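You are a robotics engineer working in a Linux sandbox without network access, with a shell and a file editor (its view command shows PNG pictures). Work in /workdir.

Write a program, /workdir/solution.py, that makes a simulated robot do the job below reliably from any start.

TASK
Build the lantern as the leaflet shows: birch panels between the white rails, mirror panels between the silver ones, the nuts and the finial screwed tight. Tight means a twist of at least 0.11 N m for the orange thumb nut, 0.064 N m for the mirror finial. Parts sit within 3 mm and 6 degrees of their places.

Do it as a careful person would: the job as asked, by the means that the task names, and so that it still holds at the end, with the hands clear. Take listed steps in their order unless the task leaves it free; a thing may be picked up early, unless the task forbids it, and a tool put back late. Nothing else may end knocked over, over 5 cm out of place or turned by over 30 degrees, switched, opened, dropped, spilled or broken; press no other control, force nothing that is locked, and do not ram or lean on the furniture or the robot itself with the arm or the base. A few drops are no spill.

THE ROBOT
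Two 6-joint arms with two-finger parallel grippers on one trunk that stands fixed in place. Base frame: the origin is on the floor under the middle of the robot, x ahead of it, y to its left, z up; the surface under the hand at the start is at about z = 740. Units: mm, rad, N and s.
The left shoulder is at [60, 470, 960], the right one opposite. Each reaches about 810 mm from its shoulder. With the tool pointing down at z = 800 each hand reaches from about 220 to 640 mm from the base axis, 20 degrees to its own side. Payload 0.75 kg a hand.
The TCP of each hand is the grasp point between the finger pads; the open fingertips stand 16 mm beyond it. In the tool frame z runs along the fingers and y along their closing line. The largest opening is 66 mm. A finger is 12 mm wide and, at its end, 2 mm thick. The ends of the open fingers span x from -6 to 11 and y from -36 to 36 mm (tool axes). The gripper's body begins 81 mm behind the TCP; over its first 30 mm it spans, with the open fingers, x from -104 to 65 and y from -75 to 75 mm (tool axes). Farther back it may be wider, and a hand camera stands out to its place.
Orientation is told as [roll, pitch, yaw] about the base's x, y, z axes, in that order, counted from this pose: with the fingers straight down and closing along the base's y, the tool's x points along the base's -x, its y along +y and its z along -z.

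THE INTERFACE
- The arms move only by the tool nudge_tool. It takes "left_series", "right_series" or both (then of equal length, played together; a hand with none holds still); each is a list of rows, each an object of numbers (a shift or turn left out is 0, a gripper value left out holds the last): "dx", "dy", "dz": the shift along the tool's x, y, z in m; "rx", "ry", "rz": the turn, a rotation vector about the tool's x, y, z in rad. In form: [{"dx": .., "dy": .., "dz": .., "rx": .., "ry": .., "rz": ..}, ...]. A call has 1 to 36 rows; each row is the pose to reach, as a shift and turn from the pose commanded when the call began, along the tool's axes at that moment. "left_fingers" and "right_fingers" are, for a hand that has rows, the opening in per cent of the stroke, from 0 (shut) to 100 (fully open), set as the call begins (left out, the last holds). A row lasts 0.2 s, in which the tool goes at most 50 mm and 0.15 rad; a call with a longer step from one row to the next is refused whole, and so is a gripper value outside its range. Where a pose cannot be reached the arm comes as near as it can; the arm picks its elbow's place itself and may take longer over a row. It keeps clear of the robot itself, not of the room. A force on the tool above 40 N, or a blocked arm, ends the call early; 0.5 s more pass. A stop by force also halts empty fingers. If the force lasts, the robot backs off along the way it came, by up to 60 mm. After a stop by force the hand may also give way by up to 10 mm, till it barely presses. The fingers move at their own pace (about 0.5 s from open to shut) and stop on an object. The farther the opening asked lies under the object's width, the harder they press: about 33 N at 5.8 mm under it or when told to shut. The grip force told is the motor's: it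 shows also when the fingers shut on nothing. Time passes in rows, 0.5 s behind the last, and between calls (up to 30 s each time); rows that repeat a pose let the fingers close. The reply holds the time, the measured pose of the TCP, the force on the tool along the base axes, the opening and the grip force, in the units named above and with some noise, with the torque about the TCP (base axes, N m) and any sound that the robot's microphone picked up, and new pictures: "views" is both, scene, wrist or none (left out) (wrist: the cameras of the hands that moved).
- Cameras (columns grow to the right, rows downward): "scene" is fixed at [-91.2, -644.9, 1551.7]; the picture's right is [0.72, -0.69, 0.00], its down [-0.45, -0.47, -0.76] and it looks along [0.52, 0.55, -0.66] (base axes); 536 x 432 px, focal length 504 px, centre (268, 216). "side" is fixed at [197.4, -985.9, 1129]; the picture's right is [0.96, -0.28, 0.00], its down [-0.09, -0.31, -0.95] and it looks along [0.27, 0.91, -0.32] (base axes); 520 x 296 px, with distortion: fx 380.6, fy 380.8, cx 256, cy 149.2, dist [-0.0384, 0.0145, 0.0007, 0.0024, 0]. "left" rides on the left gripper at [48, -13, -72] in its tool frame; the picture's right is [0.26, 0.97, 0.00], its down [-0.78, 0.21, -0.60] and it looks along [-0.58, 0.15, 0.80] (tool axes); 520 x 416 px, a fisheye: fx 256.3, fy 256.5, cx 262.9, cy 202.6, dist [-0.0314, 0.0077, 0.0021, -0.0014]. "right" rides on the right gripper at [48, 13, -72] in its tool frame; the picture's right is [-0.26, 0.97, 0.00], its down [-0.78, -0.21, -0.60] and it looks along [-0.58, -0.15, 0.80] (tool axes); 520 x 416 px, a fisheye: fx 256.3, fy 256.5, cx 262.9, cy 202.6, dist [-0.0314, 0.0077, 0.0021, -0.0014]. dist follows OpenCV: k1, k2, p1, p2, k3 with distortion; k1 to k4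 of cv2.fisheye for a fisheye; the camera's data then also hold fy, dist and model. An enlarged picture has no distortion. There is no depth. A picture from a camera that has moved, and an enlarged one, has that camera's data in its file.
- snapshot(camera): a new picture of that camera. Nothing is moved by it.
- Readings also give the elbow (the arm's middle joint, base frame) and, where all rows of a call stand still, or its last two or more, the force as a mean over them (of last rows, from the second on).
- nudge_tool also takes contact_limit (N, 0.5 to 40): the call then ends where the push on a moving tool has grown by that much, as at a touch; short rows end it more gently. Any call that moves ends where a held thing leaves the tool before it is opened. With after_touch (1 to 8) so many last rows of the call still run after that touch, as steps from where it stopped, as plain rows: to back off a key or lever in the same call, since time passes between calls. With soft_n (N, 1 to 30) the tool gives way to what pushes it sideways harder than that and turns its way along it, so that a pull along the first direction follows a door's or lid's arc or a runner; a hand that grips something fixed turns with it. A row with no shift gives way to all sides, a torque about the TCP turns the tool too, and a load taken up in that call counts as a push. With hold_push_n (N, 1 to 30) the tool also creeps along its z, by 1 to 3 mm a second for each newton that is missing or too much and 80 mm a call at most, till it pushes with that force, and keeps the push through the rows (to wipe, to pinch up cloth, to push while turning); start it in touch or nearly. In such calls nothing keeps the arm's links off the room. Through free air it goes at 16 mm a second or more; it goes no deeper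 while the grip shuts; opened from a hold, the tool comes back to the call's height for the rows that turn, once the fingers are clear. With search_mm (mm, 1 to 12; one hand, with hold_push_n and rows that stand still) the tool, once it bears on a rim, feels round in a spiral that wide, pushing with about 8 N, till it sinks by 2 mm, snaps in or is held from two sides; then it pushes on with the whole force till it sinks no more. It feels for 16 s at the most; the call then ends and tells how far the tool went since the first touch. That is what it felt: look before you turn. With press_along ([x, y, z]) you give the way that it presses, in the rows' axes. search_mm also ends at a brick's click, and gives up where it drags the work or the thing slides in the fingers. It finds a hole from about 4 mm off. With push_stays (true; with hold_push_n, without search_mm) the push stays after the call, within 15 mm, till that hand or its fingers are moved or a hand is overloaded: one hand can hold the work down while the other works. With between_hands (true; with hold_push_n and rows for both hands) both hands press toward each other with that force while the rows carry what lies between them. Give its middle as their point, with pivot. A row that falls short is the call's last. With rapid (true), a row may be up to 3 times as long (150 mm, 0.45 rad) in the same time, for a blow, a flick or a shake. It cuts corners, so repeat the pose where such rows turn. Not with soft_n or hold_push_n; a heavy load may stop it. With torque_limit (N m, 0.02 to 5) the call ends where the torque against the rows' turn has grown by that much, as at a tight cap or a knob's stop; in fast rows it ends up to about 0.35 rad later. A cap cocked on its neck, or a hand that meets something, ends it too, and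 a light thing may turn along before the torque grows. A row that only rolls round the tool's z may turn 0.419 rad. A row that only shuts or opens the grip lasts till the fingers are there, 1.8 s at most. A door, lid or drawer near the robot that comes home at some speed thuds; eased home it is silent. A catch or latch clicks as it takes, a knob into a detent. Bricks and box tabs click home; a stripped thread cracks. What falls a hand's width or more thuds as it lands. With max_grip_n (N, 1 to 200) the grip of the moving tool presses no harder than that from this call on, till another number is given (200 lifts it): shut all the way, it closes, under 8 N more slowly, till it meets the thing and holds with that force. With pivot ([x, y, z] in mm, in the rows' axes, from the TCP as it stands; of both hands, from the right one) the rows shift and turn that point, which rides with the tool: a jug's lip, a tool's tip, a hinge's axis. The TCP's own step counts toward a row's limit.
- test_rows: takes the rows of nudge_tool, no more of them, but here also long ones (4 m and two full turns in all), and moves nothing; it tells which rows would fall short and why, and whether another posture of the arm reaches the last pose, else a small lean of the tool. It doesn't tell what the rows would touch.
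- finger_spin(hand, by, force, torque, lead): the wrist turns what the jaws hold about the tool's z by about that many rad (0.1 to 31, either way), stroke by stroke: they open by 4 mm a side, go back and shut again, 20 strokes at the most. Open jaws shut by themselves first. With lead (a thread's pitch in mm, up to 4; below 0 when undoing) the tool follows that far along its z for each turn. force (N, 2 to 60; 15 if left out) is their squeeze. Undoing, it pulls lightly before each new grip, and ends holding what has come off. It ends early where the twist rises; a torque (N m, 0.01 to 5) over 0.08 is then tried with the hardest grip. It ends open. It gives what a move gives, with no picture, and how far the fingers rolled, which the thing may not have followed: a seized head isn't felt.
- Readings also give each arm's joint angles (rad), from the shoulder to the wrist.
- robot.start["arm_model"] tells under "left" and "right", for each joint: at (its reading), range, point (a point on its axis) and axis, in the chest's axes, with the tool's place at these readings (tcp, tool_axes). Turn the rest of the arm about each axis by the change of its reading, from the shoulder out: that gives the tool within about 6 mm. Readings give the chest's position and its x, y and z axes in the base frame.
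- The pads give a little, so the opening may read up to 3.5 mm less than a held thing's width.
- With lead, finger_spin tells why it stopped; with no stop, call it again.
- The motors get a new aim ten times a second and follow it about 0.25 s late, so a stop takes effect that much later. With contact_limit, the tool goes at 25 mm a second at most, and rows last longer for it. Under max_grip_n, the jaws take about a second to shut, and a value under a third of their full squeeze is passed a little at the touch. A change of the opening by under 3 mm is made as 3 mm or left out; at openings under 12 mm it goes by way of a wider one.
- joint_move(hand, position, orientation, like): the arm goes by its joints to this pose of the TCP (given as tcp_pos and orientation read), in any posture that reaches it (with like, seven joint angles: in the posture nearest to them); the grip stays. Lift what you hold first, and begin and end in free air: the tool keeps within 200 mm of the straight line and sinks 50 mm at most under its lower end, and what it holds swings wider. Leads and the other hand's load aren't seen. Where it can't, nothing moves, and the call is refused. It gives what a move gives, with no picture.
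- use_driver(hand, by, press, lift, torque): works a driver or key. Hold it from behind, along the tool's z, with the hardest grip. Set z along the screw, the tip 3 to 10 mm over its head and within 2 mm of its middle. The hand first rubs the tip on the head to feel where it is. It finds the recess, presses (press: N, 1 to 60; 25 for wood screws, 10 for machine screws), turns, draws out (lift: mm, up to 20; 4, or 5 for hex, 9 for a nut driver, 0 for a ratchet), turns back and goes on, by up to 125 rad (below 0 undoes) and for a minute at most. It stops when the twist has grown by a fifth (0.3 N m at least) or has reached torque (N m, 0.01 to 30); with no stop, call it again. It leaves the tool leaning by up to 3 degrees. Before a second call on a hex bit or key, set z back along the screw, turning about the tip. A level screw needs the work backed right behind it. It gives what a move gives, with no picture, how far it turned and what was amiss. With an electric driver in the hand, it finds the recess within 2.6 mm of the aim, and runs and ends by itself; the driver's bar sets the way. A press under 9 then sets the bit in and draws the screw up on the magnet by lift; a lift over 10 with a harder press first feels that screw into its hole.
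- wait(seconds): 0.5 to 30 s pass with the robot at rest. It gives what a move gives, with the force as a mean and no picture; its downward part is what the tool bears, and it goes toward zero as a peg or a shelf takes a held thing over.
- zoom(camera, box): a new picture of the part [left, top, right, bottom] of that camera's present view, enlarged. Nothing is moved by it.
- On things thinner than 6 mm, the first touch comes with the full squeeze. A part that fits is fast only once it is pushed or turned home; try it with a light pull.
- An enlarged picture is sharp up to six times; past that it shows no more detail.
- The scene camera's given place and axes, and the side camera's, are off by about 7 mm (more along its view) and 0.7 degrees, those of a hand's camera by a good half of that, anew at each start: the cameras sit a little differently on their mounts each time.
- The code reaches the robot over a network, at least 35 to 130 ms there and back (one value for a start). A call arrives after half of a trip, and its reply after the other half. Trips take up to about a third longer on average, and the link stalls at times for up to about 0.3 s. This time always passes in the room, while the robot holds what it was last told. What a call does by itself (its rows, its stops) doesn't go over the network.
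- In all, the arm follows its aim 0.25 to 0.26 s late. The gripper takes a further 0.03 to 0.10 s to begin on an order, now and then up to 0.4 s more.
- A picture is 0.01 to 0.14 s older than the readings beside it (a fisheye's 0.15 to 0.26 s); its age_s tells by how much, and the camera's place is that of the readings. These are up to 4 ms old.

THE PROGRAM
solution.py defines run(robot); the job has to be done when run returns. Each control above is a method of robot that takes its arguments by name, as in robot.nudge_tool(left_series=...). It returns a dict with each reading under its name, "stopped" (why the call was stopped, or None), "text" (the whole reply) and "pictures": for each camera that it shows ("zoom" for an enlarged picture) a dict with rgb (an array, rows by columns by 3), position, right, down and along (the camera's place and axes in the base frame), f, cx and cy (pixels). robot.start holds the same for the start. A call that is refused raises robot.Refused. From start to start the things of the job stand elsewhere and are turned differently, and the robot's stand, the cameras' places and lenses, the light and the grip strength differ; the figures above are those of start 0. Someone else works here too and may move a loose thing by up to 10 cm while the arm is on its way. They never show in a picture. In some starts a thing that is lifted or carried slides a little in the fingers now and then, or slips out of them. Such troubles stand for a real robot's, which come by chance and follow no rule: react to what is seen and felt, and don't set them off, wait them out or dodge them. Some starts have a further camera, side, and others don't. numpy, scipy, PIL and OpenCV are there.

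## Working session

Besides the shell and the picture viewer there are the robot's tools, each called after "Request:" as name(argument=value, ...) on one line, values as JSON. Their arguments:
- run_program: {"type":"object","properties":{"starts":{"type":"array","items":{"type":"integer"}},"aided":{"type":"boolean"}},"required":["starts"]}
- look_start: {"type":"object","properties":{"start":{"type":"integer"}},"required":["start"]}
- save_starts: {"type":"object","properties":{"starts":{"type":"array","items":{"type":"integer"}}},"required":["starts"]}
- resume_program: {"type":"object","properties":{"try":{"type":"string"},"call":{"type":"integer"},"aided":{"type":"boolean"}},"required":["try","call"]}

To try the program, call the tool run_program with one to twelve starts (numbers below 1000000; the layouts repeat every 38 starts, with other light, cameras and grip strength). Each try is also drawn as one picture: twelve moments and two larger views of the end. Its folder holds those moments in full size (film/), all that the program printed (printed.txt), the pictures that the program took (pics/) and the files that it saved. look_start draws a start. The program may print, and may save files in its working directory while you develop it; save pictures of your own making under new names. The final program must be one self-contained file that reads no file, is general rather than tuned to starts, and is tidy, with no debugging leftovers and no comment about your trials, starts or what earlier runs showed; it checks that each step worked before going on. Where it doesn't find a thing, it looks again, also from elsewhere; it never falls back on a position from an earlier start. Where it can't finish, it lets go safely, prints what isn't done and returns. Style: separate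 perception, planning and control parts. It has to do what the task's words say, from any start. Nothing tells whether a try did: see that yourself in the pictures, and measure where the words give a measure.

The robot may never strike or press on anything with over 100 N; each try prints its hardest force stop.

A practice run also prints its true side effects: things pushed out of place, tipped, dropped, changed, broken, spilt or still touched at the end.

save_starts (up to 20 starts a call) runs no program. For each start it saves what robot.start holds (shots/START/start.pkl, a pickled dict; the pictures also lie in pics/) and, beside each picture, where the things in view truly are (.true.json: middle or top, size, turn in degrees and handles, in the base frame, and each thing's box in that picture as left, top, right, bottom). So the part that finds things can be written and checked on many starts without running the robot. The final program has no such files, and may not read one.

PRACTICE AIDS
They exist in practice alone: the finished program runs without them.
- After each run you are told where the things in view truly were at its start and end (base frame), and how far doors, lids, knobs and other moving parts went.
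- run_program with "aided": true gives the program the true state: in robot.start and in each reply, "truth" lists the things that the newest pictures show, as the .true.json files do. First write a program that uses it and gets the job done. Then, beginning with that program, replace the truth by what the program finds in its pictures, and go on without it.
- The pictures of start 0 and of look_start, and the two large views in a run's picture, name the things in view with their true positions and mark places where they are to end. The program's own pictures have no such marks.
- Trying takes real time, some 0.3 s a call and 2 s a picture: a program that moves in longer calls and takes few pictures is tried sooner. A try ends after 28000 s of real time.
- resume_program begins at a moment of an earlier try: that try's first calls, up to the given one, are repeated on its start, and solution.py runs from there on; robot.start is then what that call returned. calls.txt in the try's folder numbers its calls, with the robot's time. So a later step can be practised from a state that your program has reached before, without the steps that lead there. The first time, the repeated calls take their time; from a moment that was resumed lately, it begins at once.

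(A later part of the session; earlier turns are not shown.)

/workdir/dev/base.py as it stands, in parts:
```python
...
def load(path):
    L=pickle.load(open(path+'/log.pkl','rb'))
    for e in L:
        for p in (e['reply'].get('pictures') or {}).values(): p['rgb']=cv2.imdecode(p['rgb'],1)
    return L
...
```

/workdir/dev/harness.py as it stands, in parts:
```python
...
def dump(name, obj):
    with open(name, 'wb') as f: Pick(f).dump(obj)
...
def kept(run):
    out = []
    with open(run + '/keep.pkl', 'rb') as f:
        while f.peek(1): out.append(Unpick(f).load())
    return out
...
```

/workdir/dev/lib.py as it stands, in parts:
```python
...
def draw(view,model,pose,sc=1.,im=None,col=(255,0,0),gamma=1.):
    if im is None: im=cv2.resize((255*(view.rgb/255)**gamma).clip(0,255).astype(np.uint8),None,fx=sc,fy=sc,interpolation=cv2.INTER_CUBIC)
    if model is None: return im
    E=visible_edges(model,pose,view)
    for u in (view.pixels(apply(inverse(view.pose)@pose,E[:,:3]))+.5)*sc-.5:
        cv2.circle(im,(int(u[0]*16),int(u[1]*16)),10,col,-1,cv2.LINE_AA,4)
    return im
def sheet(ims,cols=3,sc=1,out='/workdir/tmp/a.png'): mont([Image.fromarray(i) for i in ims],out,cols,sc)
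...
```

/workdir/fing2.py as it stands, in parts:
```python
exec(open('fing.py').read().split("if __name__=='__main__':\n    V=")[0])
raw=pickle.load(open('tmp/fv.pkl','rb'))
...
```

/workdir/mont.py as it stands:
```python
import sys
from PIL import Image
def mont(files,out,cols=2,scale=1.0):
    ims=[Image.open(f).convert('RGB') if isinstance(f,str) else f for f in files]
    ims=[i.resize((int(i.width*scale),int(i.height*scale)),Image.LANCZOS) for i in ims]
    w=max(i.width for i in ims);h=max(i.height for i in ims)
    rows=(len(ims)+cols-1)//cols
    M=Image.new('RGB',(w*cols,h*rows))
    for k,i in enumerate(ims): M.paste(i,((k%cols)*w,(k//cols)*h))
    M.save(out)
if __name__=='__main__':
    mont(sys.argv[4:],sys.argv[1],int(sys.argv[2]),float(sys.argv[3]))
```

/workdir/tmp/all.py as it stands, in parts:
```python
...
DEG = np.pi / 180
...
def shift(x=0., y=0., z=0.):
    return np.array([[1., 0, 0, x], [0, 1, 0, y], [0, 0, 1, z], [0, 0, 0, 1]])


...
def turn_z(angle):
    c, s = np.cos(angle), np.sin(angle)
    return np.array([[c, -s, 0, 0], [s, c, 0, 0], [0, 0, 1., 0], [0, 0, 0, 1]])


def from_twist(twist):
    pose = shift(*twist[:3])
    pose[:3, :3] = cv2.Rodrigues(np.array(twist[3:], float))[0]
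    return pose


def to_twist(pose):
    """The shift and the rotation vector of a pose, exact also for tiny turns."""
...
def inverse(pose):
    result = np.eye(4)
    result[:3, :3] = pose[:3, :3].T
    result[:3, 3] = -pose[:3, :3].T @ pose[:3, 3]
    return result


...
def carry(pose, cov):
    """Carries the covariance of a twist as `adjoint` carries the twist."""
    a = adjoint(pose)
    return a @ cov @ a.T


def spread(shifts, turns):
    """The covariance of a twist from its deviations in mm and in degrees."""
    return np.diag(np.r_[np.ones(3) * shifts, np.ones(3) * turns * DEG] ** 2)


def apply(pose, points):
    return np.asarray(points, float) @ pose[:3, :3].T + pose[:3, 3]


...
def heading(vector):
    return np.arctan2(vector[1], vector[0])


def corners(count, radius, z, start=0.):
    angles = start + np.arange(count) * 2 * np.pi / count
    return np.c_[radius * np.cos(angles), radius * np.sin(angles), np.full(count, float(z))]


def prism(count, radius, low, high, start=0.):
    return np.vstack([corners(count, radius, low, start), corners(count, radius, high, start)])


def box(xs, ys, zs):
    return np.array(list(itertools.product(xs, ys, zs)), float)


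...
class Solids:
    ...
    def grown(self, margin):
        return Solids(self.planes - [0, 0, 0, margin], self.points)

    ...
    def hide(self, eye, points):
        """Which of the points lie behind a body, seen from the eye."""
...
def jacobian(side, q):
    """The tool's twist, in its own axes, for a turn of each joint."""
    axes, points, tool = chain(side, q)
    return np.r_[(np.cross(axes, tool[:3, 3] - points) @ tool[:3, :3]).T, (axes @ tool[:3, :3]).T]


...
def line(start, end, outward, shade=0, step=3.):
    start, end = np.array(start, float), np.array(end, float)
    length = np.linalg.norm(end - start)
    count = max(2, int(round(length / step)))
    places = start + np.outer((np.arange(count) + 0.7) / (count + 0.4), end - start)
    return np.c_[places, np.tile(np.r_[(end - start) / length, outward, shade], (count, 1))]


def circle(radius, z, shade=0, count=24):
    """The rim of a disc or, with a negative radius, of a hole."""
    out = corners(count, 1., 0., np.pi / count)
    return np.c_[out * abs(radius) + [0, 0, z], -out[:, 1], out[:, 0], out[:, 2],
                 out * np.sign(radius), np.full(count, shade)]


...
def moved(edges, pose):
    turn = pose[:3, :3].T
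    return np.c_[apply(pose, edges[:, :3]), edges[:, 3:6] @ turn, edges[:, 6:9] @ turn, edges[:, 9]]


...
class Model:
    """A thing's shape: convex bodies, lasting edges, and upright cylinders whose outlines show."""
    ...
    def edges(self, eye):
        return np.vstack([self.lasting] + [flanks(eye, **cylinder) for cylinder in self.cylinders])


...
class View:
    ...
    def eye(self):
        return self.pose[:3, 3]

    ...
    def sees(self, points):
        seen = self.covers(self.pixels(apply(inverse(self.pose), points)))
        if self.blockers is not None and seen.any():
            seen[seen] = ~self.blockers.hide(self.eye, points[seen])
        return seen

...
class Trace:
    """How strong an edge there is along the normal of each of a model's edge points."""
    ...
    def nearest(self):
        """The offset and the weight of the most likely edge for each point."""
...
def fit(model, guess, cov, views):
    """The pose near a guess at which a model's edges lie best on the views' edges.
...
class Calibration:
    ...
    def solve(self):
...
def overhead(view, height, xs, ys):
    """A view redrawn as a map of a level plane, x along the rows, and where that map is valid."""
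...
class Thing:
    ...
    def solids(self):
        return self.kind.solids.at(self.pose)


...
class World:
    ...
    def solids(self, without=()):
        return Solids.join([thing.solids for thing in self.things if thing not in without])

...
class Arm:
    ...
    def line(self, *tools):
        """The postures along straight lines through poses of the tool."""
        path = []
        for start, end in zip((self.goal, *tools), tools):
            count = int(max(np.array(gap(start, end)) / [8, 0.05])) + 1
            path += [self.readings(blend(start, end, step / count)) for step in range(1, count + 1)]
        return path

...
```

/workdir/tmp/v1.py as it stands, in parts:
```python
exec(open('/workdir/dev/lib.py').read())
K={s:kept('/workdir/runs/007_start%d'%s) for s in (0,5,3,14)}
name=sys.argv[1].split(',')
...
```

View /workdir/tmp/a.png

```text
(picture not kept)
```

```bash
cd /workdir; cat > tmp/fitparts.py <<'EOF'
exec(open('/workdir/dev/lib.py').read())
K={s:kept('/workdir/runs/007_start%d'%s) for s in (0,5,3,14)}
def L(a,b,o,sh=0,n=8):
    a,b=np.array(a,float),np.array(b,float); return line(a,b,o,sh,np.linalg.norm(b-a)/n)
def P(pts,sh=0,n=8,hole=False):
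    return np.vstack([L(a,b,np.cross(b-a,[0,0,-1 if hole else 1])/np.linalg.norm(b-a),sh,n) for a,b in zip(pts,np.roll(pts,-1,axis=0))])
def rect(a,b,z): return np.array([(-a,-b,z),(a,-b,z),(a,b,z),(-a,b,z)],float)
def candle(R,H): return Model([prism(24,R,0,H)],[circle(R,H,0,36),circle(R,0,0,36)],[dict(radius=R,low=2,high=H-2,step=(H-4)/12)])
def post(R,H,r): return Model([prism(16,R,0,H)],[circle(R,H,1),circle(-r,H,1,16),circle(R,0)],[dict(radius=R,low=2,high=H-2,step=(H-4)/20)])
def panel(W,T,H):
    return Model([box((-T/2,T/2),(-W/2,W/2),(0,H))],[P(rect(T/2,W/2,H),0,8)]+[L((x,y,16),(x,y,H),(x,y,0),0,12) for x,y,_ in rect(T/2,W/2,0)])
def frame(R,r,T,Rh,rh):
    o,i=corners(6,R,0,30*DEG),corners(6,r,0,30*DEG)
    hulls=[np.vstack([q+[0,0,z] for z in (0,T) for q in (o[k],o[k-1],i[k],i[k-1])]) for k in range(6)]
    return Model(hulls,[P(o+[0,0,z],0,8) for z in (0,T)]+[P(i+[0,0,z],0,6,True) for z in (0,T)]+[moved(circle(-rh,T,0,12),shift(*c)) for c in corners(3,Rh,0,30*DEG)])
def roof(R,h00,h0,r,h1,rk,h2,rs,h3):
    a,b=corners(6,R,h0,30*DEG),corners(6,r,h1,30*DEG)
    return Model([np.vstack([a,b,corners(6,R,h00,30*DEG)]),prism(16,rk,h1,h2),prism(8,rs,h2,h3)],[P(a),P(corners(6,R,h00,30*DEG)),P(b,0,3),circle(rk,h2),circle(rs,h3,0,10)]+[L(p,q,np.cross([0,0,1],p)/R) for p,q in zip(a,b)],[dict(radius=rk,low=h1+1,high=h2-1,step=(h2-h1-2)/4),dict(radius=rs,low=h2+1,high=h3-1,step=(h3-h2-2)/3)])
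def nut(R,H): return Model([prism(24,R,0,H)],[circle(R,H,1),circle(R,0)],[dict(radius=R,low=1,high=H-1,step=(H-2)/6)])
def finial(a,H,b):
    return Model([box((-a,a),(-a,a),(0,H))],[P(rect(a,a,H),1,6),P(rect(b,b,H),1,6,True),P(rect(a,a,0),0,6)]+[L((x,y,0),(x,y,H),(x,y,0),0,6) for x,y,_ in rect(a,a,0)])
D=dict(candle=(candle,[22,55]),post=(post,[8,95,3.3]),birch=(panel,[46,5,94]),mirror=(panel,[46,5,94]),frame=(frame,[83,43,9,65,4]),roof=(roof,[52,3,6,12,26,11,40,3,49]),nut=(nut,[10.4,16]),finial=(finial,[10,20,8.8]))
SYM=dict(birch=180,mirror=180,frame=120,roof=60,finial=90)
def locate(name,m,views,X):
    best=None
    yaws=np.arange(0,SYM[name],10)*DEG if name in SYM else [0]
    s=6 if name!='finial' else 9
    for y in yaws:
        f=fit(m,shift(*X[:2],0)@turn_z(y),spread((s/3,s/3,1.),(.3,.3,5 if name in SYM else .01)),views)
        if best is None or f.match*f.count>best.match*best.count: best=f
    return best
def edges_for(m,pose,v): return m.edges(apply(inverse(pose),v.eye))
if __name__=='__main__':
  for name in sys.argv[1].split(','):
    make,p=D[name]; p=np.array(p,float); p0=p.copy(); S=[]
    for s in K:
        E=[e for e in K[s] if e['tag']=='part' and e['name']==name]
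        if len(E)<3: continue
        V=[e['view'] for e in E]; X=E[0]['X']
        if name=='finial':
            c=[]
            for v in V:
                xs,ys=X[0]+np.arange(-45,45,.5),X[1]+np.arange(-45,45,.5); im,ok=overhead(v,20,xs,ys); c.append((im.min(2)>200)*ok)
            w=cv2.blur(np.mean(c,0),(41,41)); i,j=np.unravel_index(w.argmax(),w.shape); X=np.array([xs[i],ys[j],0])
        f=locate(name,make(*p),V,X); S.append([f.pose,V,[np.zeros(6) for v in V],X]); 
    for it,reach in enumerate((12,10,8,6,4,3,3,2.5,2.5)):
        n=len(p); N=n+sum(6+6*len(s[1]) for s in S); H=np.zeros((N,N)); g=np.zeros(N); H[:n,:n]=np.eye(n)/4**2; g[:n]=(p0-p)/4**2; o=n
        m=make(*p); ms=[make(*(p+.01*np.eye(n)[k])) for k in range(n)]; res=[]
        for pose,V,own,X in S:
            po=o; o+=6; pri=np.linalg.inv(spread((30,30,.7),(.4,.4,30 if name in SYM else .01))); H[po:po+6,po:po+6]+=pri
            t=to_twist(inverse(shift(*pose[:2,3],0)@turn_z(heading(pose[:2,0])))@pose); g[po:po+6]-=pri@t
            for v,w in zip(V,own):
                pp=pose@from_twist(w); e=edges_for(m,pp,v); ok=~m.solids.grown(-.4).hide(apply(inverse(pp),v.eye),e[:,:3])&v.sees(apply(pp,e[:,:3]))
                if name in('birch','mirror'): ok&=e[:,2]>15
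                pri=np.linalg.inv(carry(inverse(pose)@v.pose,v.cov)); H[o:o+6,o:o+6]+=pri; g[o:o+6]-=pri@w
                if ok.sum()>5:
                    tr=Trace(v,pp,e[ok],np.zeros((6,6)),reach); off,wt=tr.nearest(); J=np.zeros((ok.sum(),N))
                    for k in range(n): J[:,k]=np.einsum('ni,ni->n',tr.jacobian[:,:3],(edges_for(ms[k],pp,v)[ok,:3]-e[ok,:3])/.01)
                    J[:,po:po+6]=J[:,o:o+6]=tr.jacobian; sg=max(reach/3,.7); W=.3*wt/sg**2/(1+(off/sg)**2/2)**2
                    H+=J.T*W@J; g+=J.T*W@off; res.append(((abs(off)<1)&(wt>.25)).mean())
                o+=6
        d=np.linalg.solve(H,g); p=p+d[:n]; o=n
        for s in S:
            s[0]=s[0]@from_twist(d[o:o+6]); o+=6
            for k in range(len(s[1])): s[2][k]=s[2][k]+d[o:o+6]; o+=6
    print(name,p,'sd',np.sqrt(np.diag(np.linalg.inv(H))[:n]),'match',np.mean(res).round(2),'size',[t['size'] for t in K[0][0]['truth'] if name in t['name']][:1])
    for pose,V,own,X in S: print('   off truth',pose[:3,3]-[*X[:2],0],to_twist(inverse(turn_z(heading(pose[:2,0])))@pose)[3:5]/DEG,'own',np.abs(own).max(0)[:3])
    pose,V,own,X=S[0]
    pickle.dump([cv2.resize(draw(v,make(*p),pose@from_twist(w),gamma=.75),(450,450),interpolation=cv2.INTER_AREA) for v,w in zip(V,own)],open('/workdir/tmp/fit_%s.pkl'%name,'wb'))
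EOF
(python3 tmp/fitparts.py candle,post,birch,mirror > tmp/o1.txt 2>&1 &) ; python3 tmp/fitparts.py frame,roof,nut,finial; sleep 5; cat tmp/o1.txt
```

```text
frame [83.26 43.91  8.04 64.8   3.78] sd [0.14 0.07 0.11 0.11 0.03] match 0.74 size [[166.0, 146.0, 9.0]]
   off truth [-1.76 -4.4  -0.84] [ 0.39 -0.31] own [0.57 0.73 0.38]
   off truth [-5.84  0.94 -0.02] [ 0.27 -0.21] own [0.64 0.53 0.34]
   off truth [-2.31  0.98 -0.76] [-0.85 -0.32] own [0.43 0.56 0.48]
   off truth [ 4.17 -3.44 -0.87] [-0.02 -0.09] own [0.54 1.22 0.45]
roof [52.09  8.41  8.41 13.92 28.51 11.82 39.63  3.06 51.36] sd [0.1  0.53 0.53 0.04 0.5  0.03 0.49 0.03 0.5 ] match 0.89 size [[104.0, 90.0, 49.0]]
   off truth [-0.71 -3.54 -0.35] [0.25 0.14] own [0.58 0.27 0.6 ]
   off truth [-6.27 -0.93  0.57] [0.15 0.  ] own [0.47 0.71 0.46]
   off truth [-2.71  1.66  0.31] [0.05 0.05] own [0.33 0.67 0.67]
   off truth [ 3.65 -3.18 -0.16] [-0.14  0.03] own [0.4  0.55 0.48]
nut [10.78 14.5 ] sd [0.02 0.07] match 0.75 size [[21.0, 21.0, 21.0]]
   off truth [-0.34 -3.17 -0.03] [ 0.07 -0.01] own [0.74 0.37 0.26]
   off truth [-5.02 -0.72  0.13] [ 0.06 -0.04] own [0.44 0.38 0.44]
   off truth [-3.25  1.36 -0.58] [ 0.01 -0.  ] own [0.78 0.36 0.9 ]
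   off truth [ 3.4  -3.37 -0.82] [-0.11 -0.1 ] own [0.66 0.47 0.58]
finial [10.03 21.53  8.44] sd [0.04 0.16 0.05] match 0.34 size []
   off truth [ 5.51 -2.68  0.16] [-0.01 -0.14] own [0.48 0.48 0.29]
   off truth [-2.95 -4.02  0.64] [-0.41 -0.07] own [0.65 0.37 0.65]
   off truth [ 4.97 -0.38  0.24] [0.21 0.23] own [0.34 0.64 0.31]
   off truth [-4.85 -0.98 -0.01] [0.05 0.03] own [0.19 0.55 0.19]
candle [22.02 51.92] sd [0.03 0.13] match 0.91 size [[44.0, 44.0, 74.0]]
   off truth [-0.46 -2.12  1.09] [-0.05  0.12] own [0.64 0.83 0.87]
   off truth [-4.93 -0.8   0.79] [0.01 0.17] own [0.81 0.69 0.76]
   off truth [-2.8   1.45  0.43] [-0.22  0.04] own [0.79 0.71 1.07]
   off truth [ 3.44 -3.5  -0.42] [-0.13 -0.03] own [0.39 0.53 0.75]
post [ 7.99 93.75  3.2 ] sd [0.02 0.19 0.02] match 0.78 size [[16.0, 16.0, 95.0]]
   off truth [ 0.9  -1.35 -0.19] [0.14 0.16] own [1.11 0.51 0.95]
   off truth [-1.76 -4.78 -0.35] [-0.14  0.25] own [0.23 0.48 0.64]
   off truth [-1.39  1.35  0.11] [-0.23  0.38] own [0.31 0.59 0.48]
   off truth [ 3.7  -1.91 -0.8 ] [-0.09  0.24] own [0.57 0.39 0.79]
birch [45.78  4.87 92.41] sd [0.09 0.04 0.46] match 0.91 size [[46.0, 5.0, 94.0]]
   off truth [ 1.54 -1.44 -0.18] [0.15 0.  ] own [0.56 0.73 0.76]
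   off truth [-2.65 -5.5   0.02] [0.39 0.2 ] own [0.62 1.13 0.93]
   off truth [-1.52  0.82  0.44] [0.5  0.17] own [0.36 0.38 0.33]
   off truth [ 3.77 -1.74 -0.34] [0.35 0.05] own [0.24 0.29 0.36]
mirror [45.74  4.98 92.63] sd [0.11 0.04 0.49] match 0.82 size [[46.0, 5.0, 94.0]]
   off truth [ 2.09 -0.47 -0.34] [ 0.18 -0.07] own [0.87 0.68 0.54]
   off truth [-3.69 -6.5   0.15] [0.42 0.03] own [0.4  0.31 0.27]
   off truth [-1.73  0.62  0.29] [0.53 0.22] own [0.49 0.34 0.51]
   off truth [ 4.01 -1.65 -0.14] [0.39 0.05] own [0.27 0.38 0.25]
```

```bash
cd /workdir; cat > tmp/v2.py <<'EOF'
exec(open('/workdir/dev/lib.py').read())
ims=[]
for n,ix in (('roof',(1,3)),('finial',(1,3)),('frame',(2,)),('nut',(3,))):
    a=pickle.load(open('/workdir/tmp/fit_%s.pkl'%n,'rb')); ims+=[a[i] for i in ix]
sheet(ims,3,1)
EOF
python3 tmp/v2.py
```

```text
(no output)
```

View /workdir/tmp/a.png

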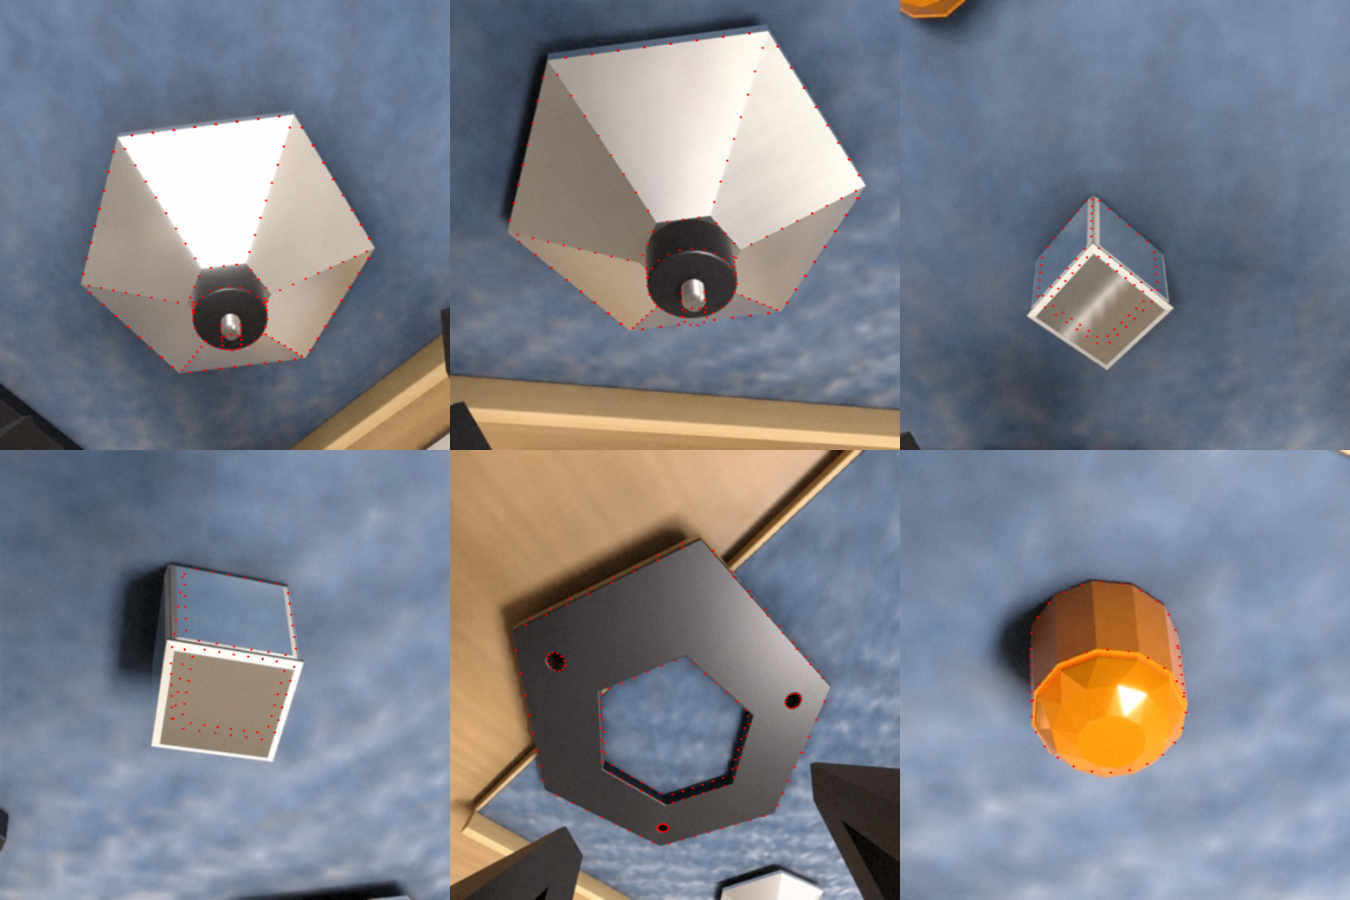

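```bash
cd /workdir; sed -i 's/finial=(finial,\[10,20,8.8\])/finial=(finial,[12,24,10.5])/; s/roof=(roof,\[52,3,6,12,26,11,40,3,49\])/roof=(roof,[52,4,8.4,13.9,28.5,11.8,39.6,3,47.5])/; s/enumerate((12,10,8,6,4,3,3,2.5,2.5))/enumerate((6,5,4,3,3,2.5,2.5))/' tmp/fitparts.py; (python3 tmp/fitparts.py roof > tmp/o1.txt &); python3 tmp/fitparts.py finial; sleep 8; cat tmp/o1.txt; python3 - <<'EOF'
import json,glob
for f in ['shots/0/pics','start0/pics']:
    for g in glob.glob('/workdir/'+f+'/*scene*.true.json')[:1]:
        d=json.load(open(g)); d=d if isinstance(d,list) else d.get('things',d)
        seen=set()
        for t in d:
            if t['name'] not in seen: seen.add(t['name']); print({k:v for k,v in t.items() if k!='box'})
EOF
ls shots/0 | head
```

```text
finial [12.27 22.89 10.8 ] sd [0.03 0.12 0.03] match 0.6 size []
   off truth [ 4.7  -5.55  0.13] [ 0.21 -0.05] own [0.34 0.27 0.33]
   off truth [-3.87 -6.85  0.6 ] [ 0.09 -0.02] own [0.63 0.43 0.3 ]
   off truth [ 3.06 -3.06 -0.2 ] [ 0.07 -0.07] own [0.48 0.42 0.55]
   off truth [-2.43  1.36  0.02] [-0.01  0.02] own [0.56 0.21 0.18]
roof [52.08  5.67  8.54 13.92 28.65 11.82 39.77  3.08 46.18] sd [0.1  0.54 0.53 0.04 0.5  0.03 0.49 0.03 0.49] match 0.89 size [[104.0, 90.0, 49.0]]
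   off truth [-0.72 -3.54 -0.45] [0.24 0.13] own [0.59 0.33 0.46]
   off truth [-6.27 -0.91  0.48] [ 0.13 -0.01] own [0.49 0.68 0.49]
   off truth [-2.76  1.7   0.3 ] [0.07 0.04] own [0.32 0.65 0.64]
   off truth [ 3.66 -3.22 -0.31] [-0.16  0.01] own [0.38 0.58 0.54]
{'name': 'battery candle', 'centre': [299.0, -51.0, 787.0], 'size': [44.0, 44.0, 74.0], 'yaw': 45.0, 'tilt': 0, 'foot_top_z': [750.0, 824.0]}
{'name': 'silver post', 'centre': [315.0, 135.0, 797.0], 'size': [16.0, 16.0, 95.0], 'yaw': -90.0, 'tilt': 0, 'foot_top_z': [750.0, 845.0]}
{'name': 'birch panel', 'centre': [470.0, 145.0, 797.0], 'size': [46.0, 5.0, 94.0], 'yaw': -90.0, 'tilt': 0, 'foot_top_z': [750.0, 844.0]}
{'name': 'mirror panel', 'centre': [555.0, 185.0, 797.0], 'size': [46.0, 5.0, 94.0], 'yaw': -90.0, 'tilt': 0, 'foot_top_z': [750.0, 844.0]}
{'name': 'top frame', 'centre': [461.0, -408.0, 754.0], 'size': [166.0, 146.0, 9.0], 'yaw': 102.0, 'tilt': 0, 'foot_top_z': [750.0, 759.0]}
{'name': 'lantern roof', 'centre': [504.0, -227.0, 774.0], 'size': [104.0, 90.0, 49.0], 'yaw': -132.0, 'tilt': 0, 'foot_top_z': [750.0, 799.0]}
{'name': 'orange thumb nut', 'centre': [315.0, -255.0, 760.0], 'size': [21.0, 21.0, 21.0], 'yaw': -90.0, 'tilt': 0, 'foot_top_z': [750.0, 771.0]}
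pics
start.pkl
```

```bash
cd /workdir
python3 - <<'EOF'
import json,glob,numpy as np
np.set_printoptions(linewidth=200)
O={0:(0,0),1:(0,-50),2:(50,0),3:(0,150),4:(0,100),5:(100,50),6:(50,0),7:(0,100),8:(0,-50),9:(-50,50),10:(50,0),11:(50,100),12:(0,0),13:(50,0),14:(50,-50),15:(50,50),16:(50,0),17:(0,50),18:(100,0),19:(50,100)}
out={}
for s in range(20):
    T={}
    for g in glob.glob('/workdir/shots/%d/pics/*.true.json'%s):
        d=json.load(open(g)); d=d if isinstance(d,list) else d.get('things',d)
        for t in d: T.setdefault(t['name'],set()).add(tuple(t['centre'][:2])+(t['yaw'],))
    o=np.array(O[s]); out[s]=(O[s],{k:sorted(v) for k,v in T.items()})
    print(s,O[s],*[(n.split()[-1],[(np.array(c[:2])-o-(441,-16)).astype(int).tolist() for c in T.get(n,[])]) for n in ('battery candle','top frame','lantern roof')], [k for k in T if k.split()[-1] not in ('candle','post','panel','frame','roof','nut')])
json.dump(out,open('/workdir/tmp/layouts.json','w'))
EOF
```

```text
0 (0, 0) ('candle', [[-142, -35]]) ('frame', [[20, -392]]) ('roof', [[63, -211]]) []
1 (0, -50) ('candle', [[133, 27]]) ('frame', [[57, -404]]) ('roof', [[37, -170]]) []
2 (50, 0) ('candle', [[-35, -147]]) ('frame', [[74, -406]]) ('roof', [[87, -214]]) []
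3 (0, 150) ('candle', [[-151, -73]]) ('frame', [[6, -436]]) ('roof', [[12, -148]]) []
4 (0, 100) ('candle', [[116, -61]]) ('frame', [[64, -320]]) ('roof', [[59, -164]]) []
5 (100, 50) ('candle', [[-130, -184]]) ('frame', [[44, -416]]) ('roof', [[75, -232]]) []
6 (50, 0) ('candle', [[-142, -36]]) ('frame', [[64, -320]]) ('roof', [[59, -164]]) []
7 (0, 100) ('candle', [[-158, -4]]) ('frame', [[27, -410]]) ('roof', [[50, -235]]) []
8 (0, -50) ('candle', [[-155, -36]]) ('frame', [[15, -418]]) ('roof', [[3, -175]]) []
9 (-50, 50) ('candle', [[-55, -172]]) ('frame', [[64, -320]]) ('roof', [[59, -164]]) []
10 (50, 0) ('candle', [[-154, 58]]) ('frame', [[57, -236]]) ('roof', [[-155, -144]]) []
11 (50, 100) ('candle', [[-163, -26]]) ('frame', [[19, -420]]) ('roof', [[70, -234]]) []
12 (0, 0) ('candle', [[-44, -194]]) ('frame', [[64, -320]]) ('roof', [[59, -164]]) []
13 (50, 0) ('candle', [[-160, -76]]) ('frame', [[14, -437]]) ('roof', [[59, -164]]) []
14 (50, -50) ('candle', [[-61, -200]]) ('frame', [[21, -380]]) ('roof', [[92, -169]]) []
15 (50, 50) ('candle', [[-62, -134]]) ('frame', [[82, -385]]) ('roof', [[59, -164]]) []
16 (50, 0) ('candle', [[-130, -94]]) ('frame', [[59, -413]]) ('roof', [[91, -166]]) []
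17 (0, 50) ('candle', [[128, -49]]) ('frame', [[53, -333]]) ('roof', [[-125, -150]]) []
18 (100, 0) ('candle', [[-155, -171]]) ('frame', [[64, -320]]) ('roof', [[48, -150]]) []
19 (50, 100) ('candle', [[-53, -204]]) ('frame', [[35, -418]]) ('roof', [[-145, 12]]) []
```

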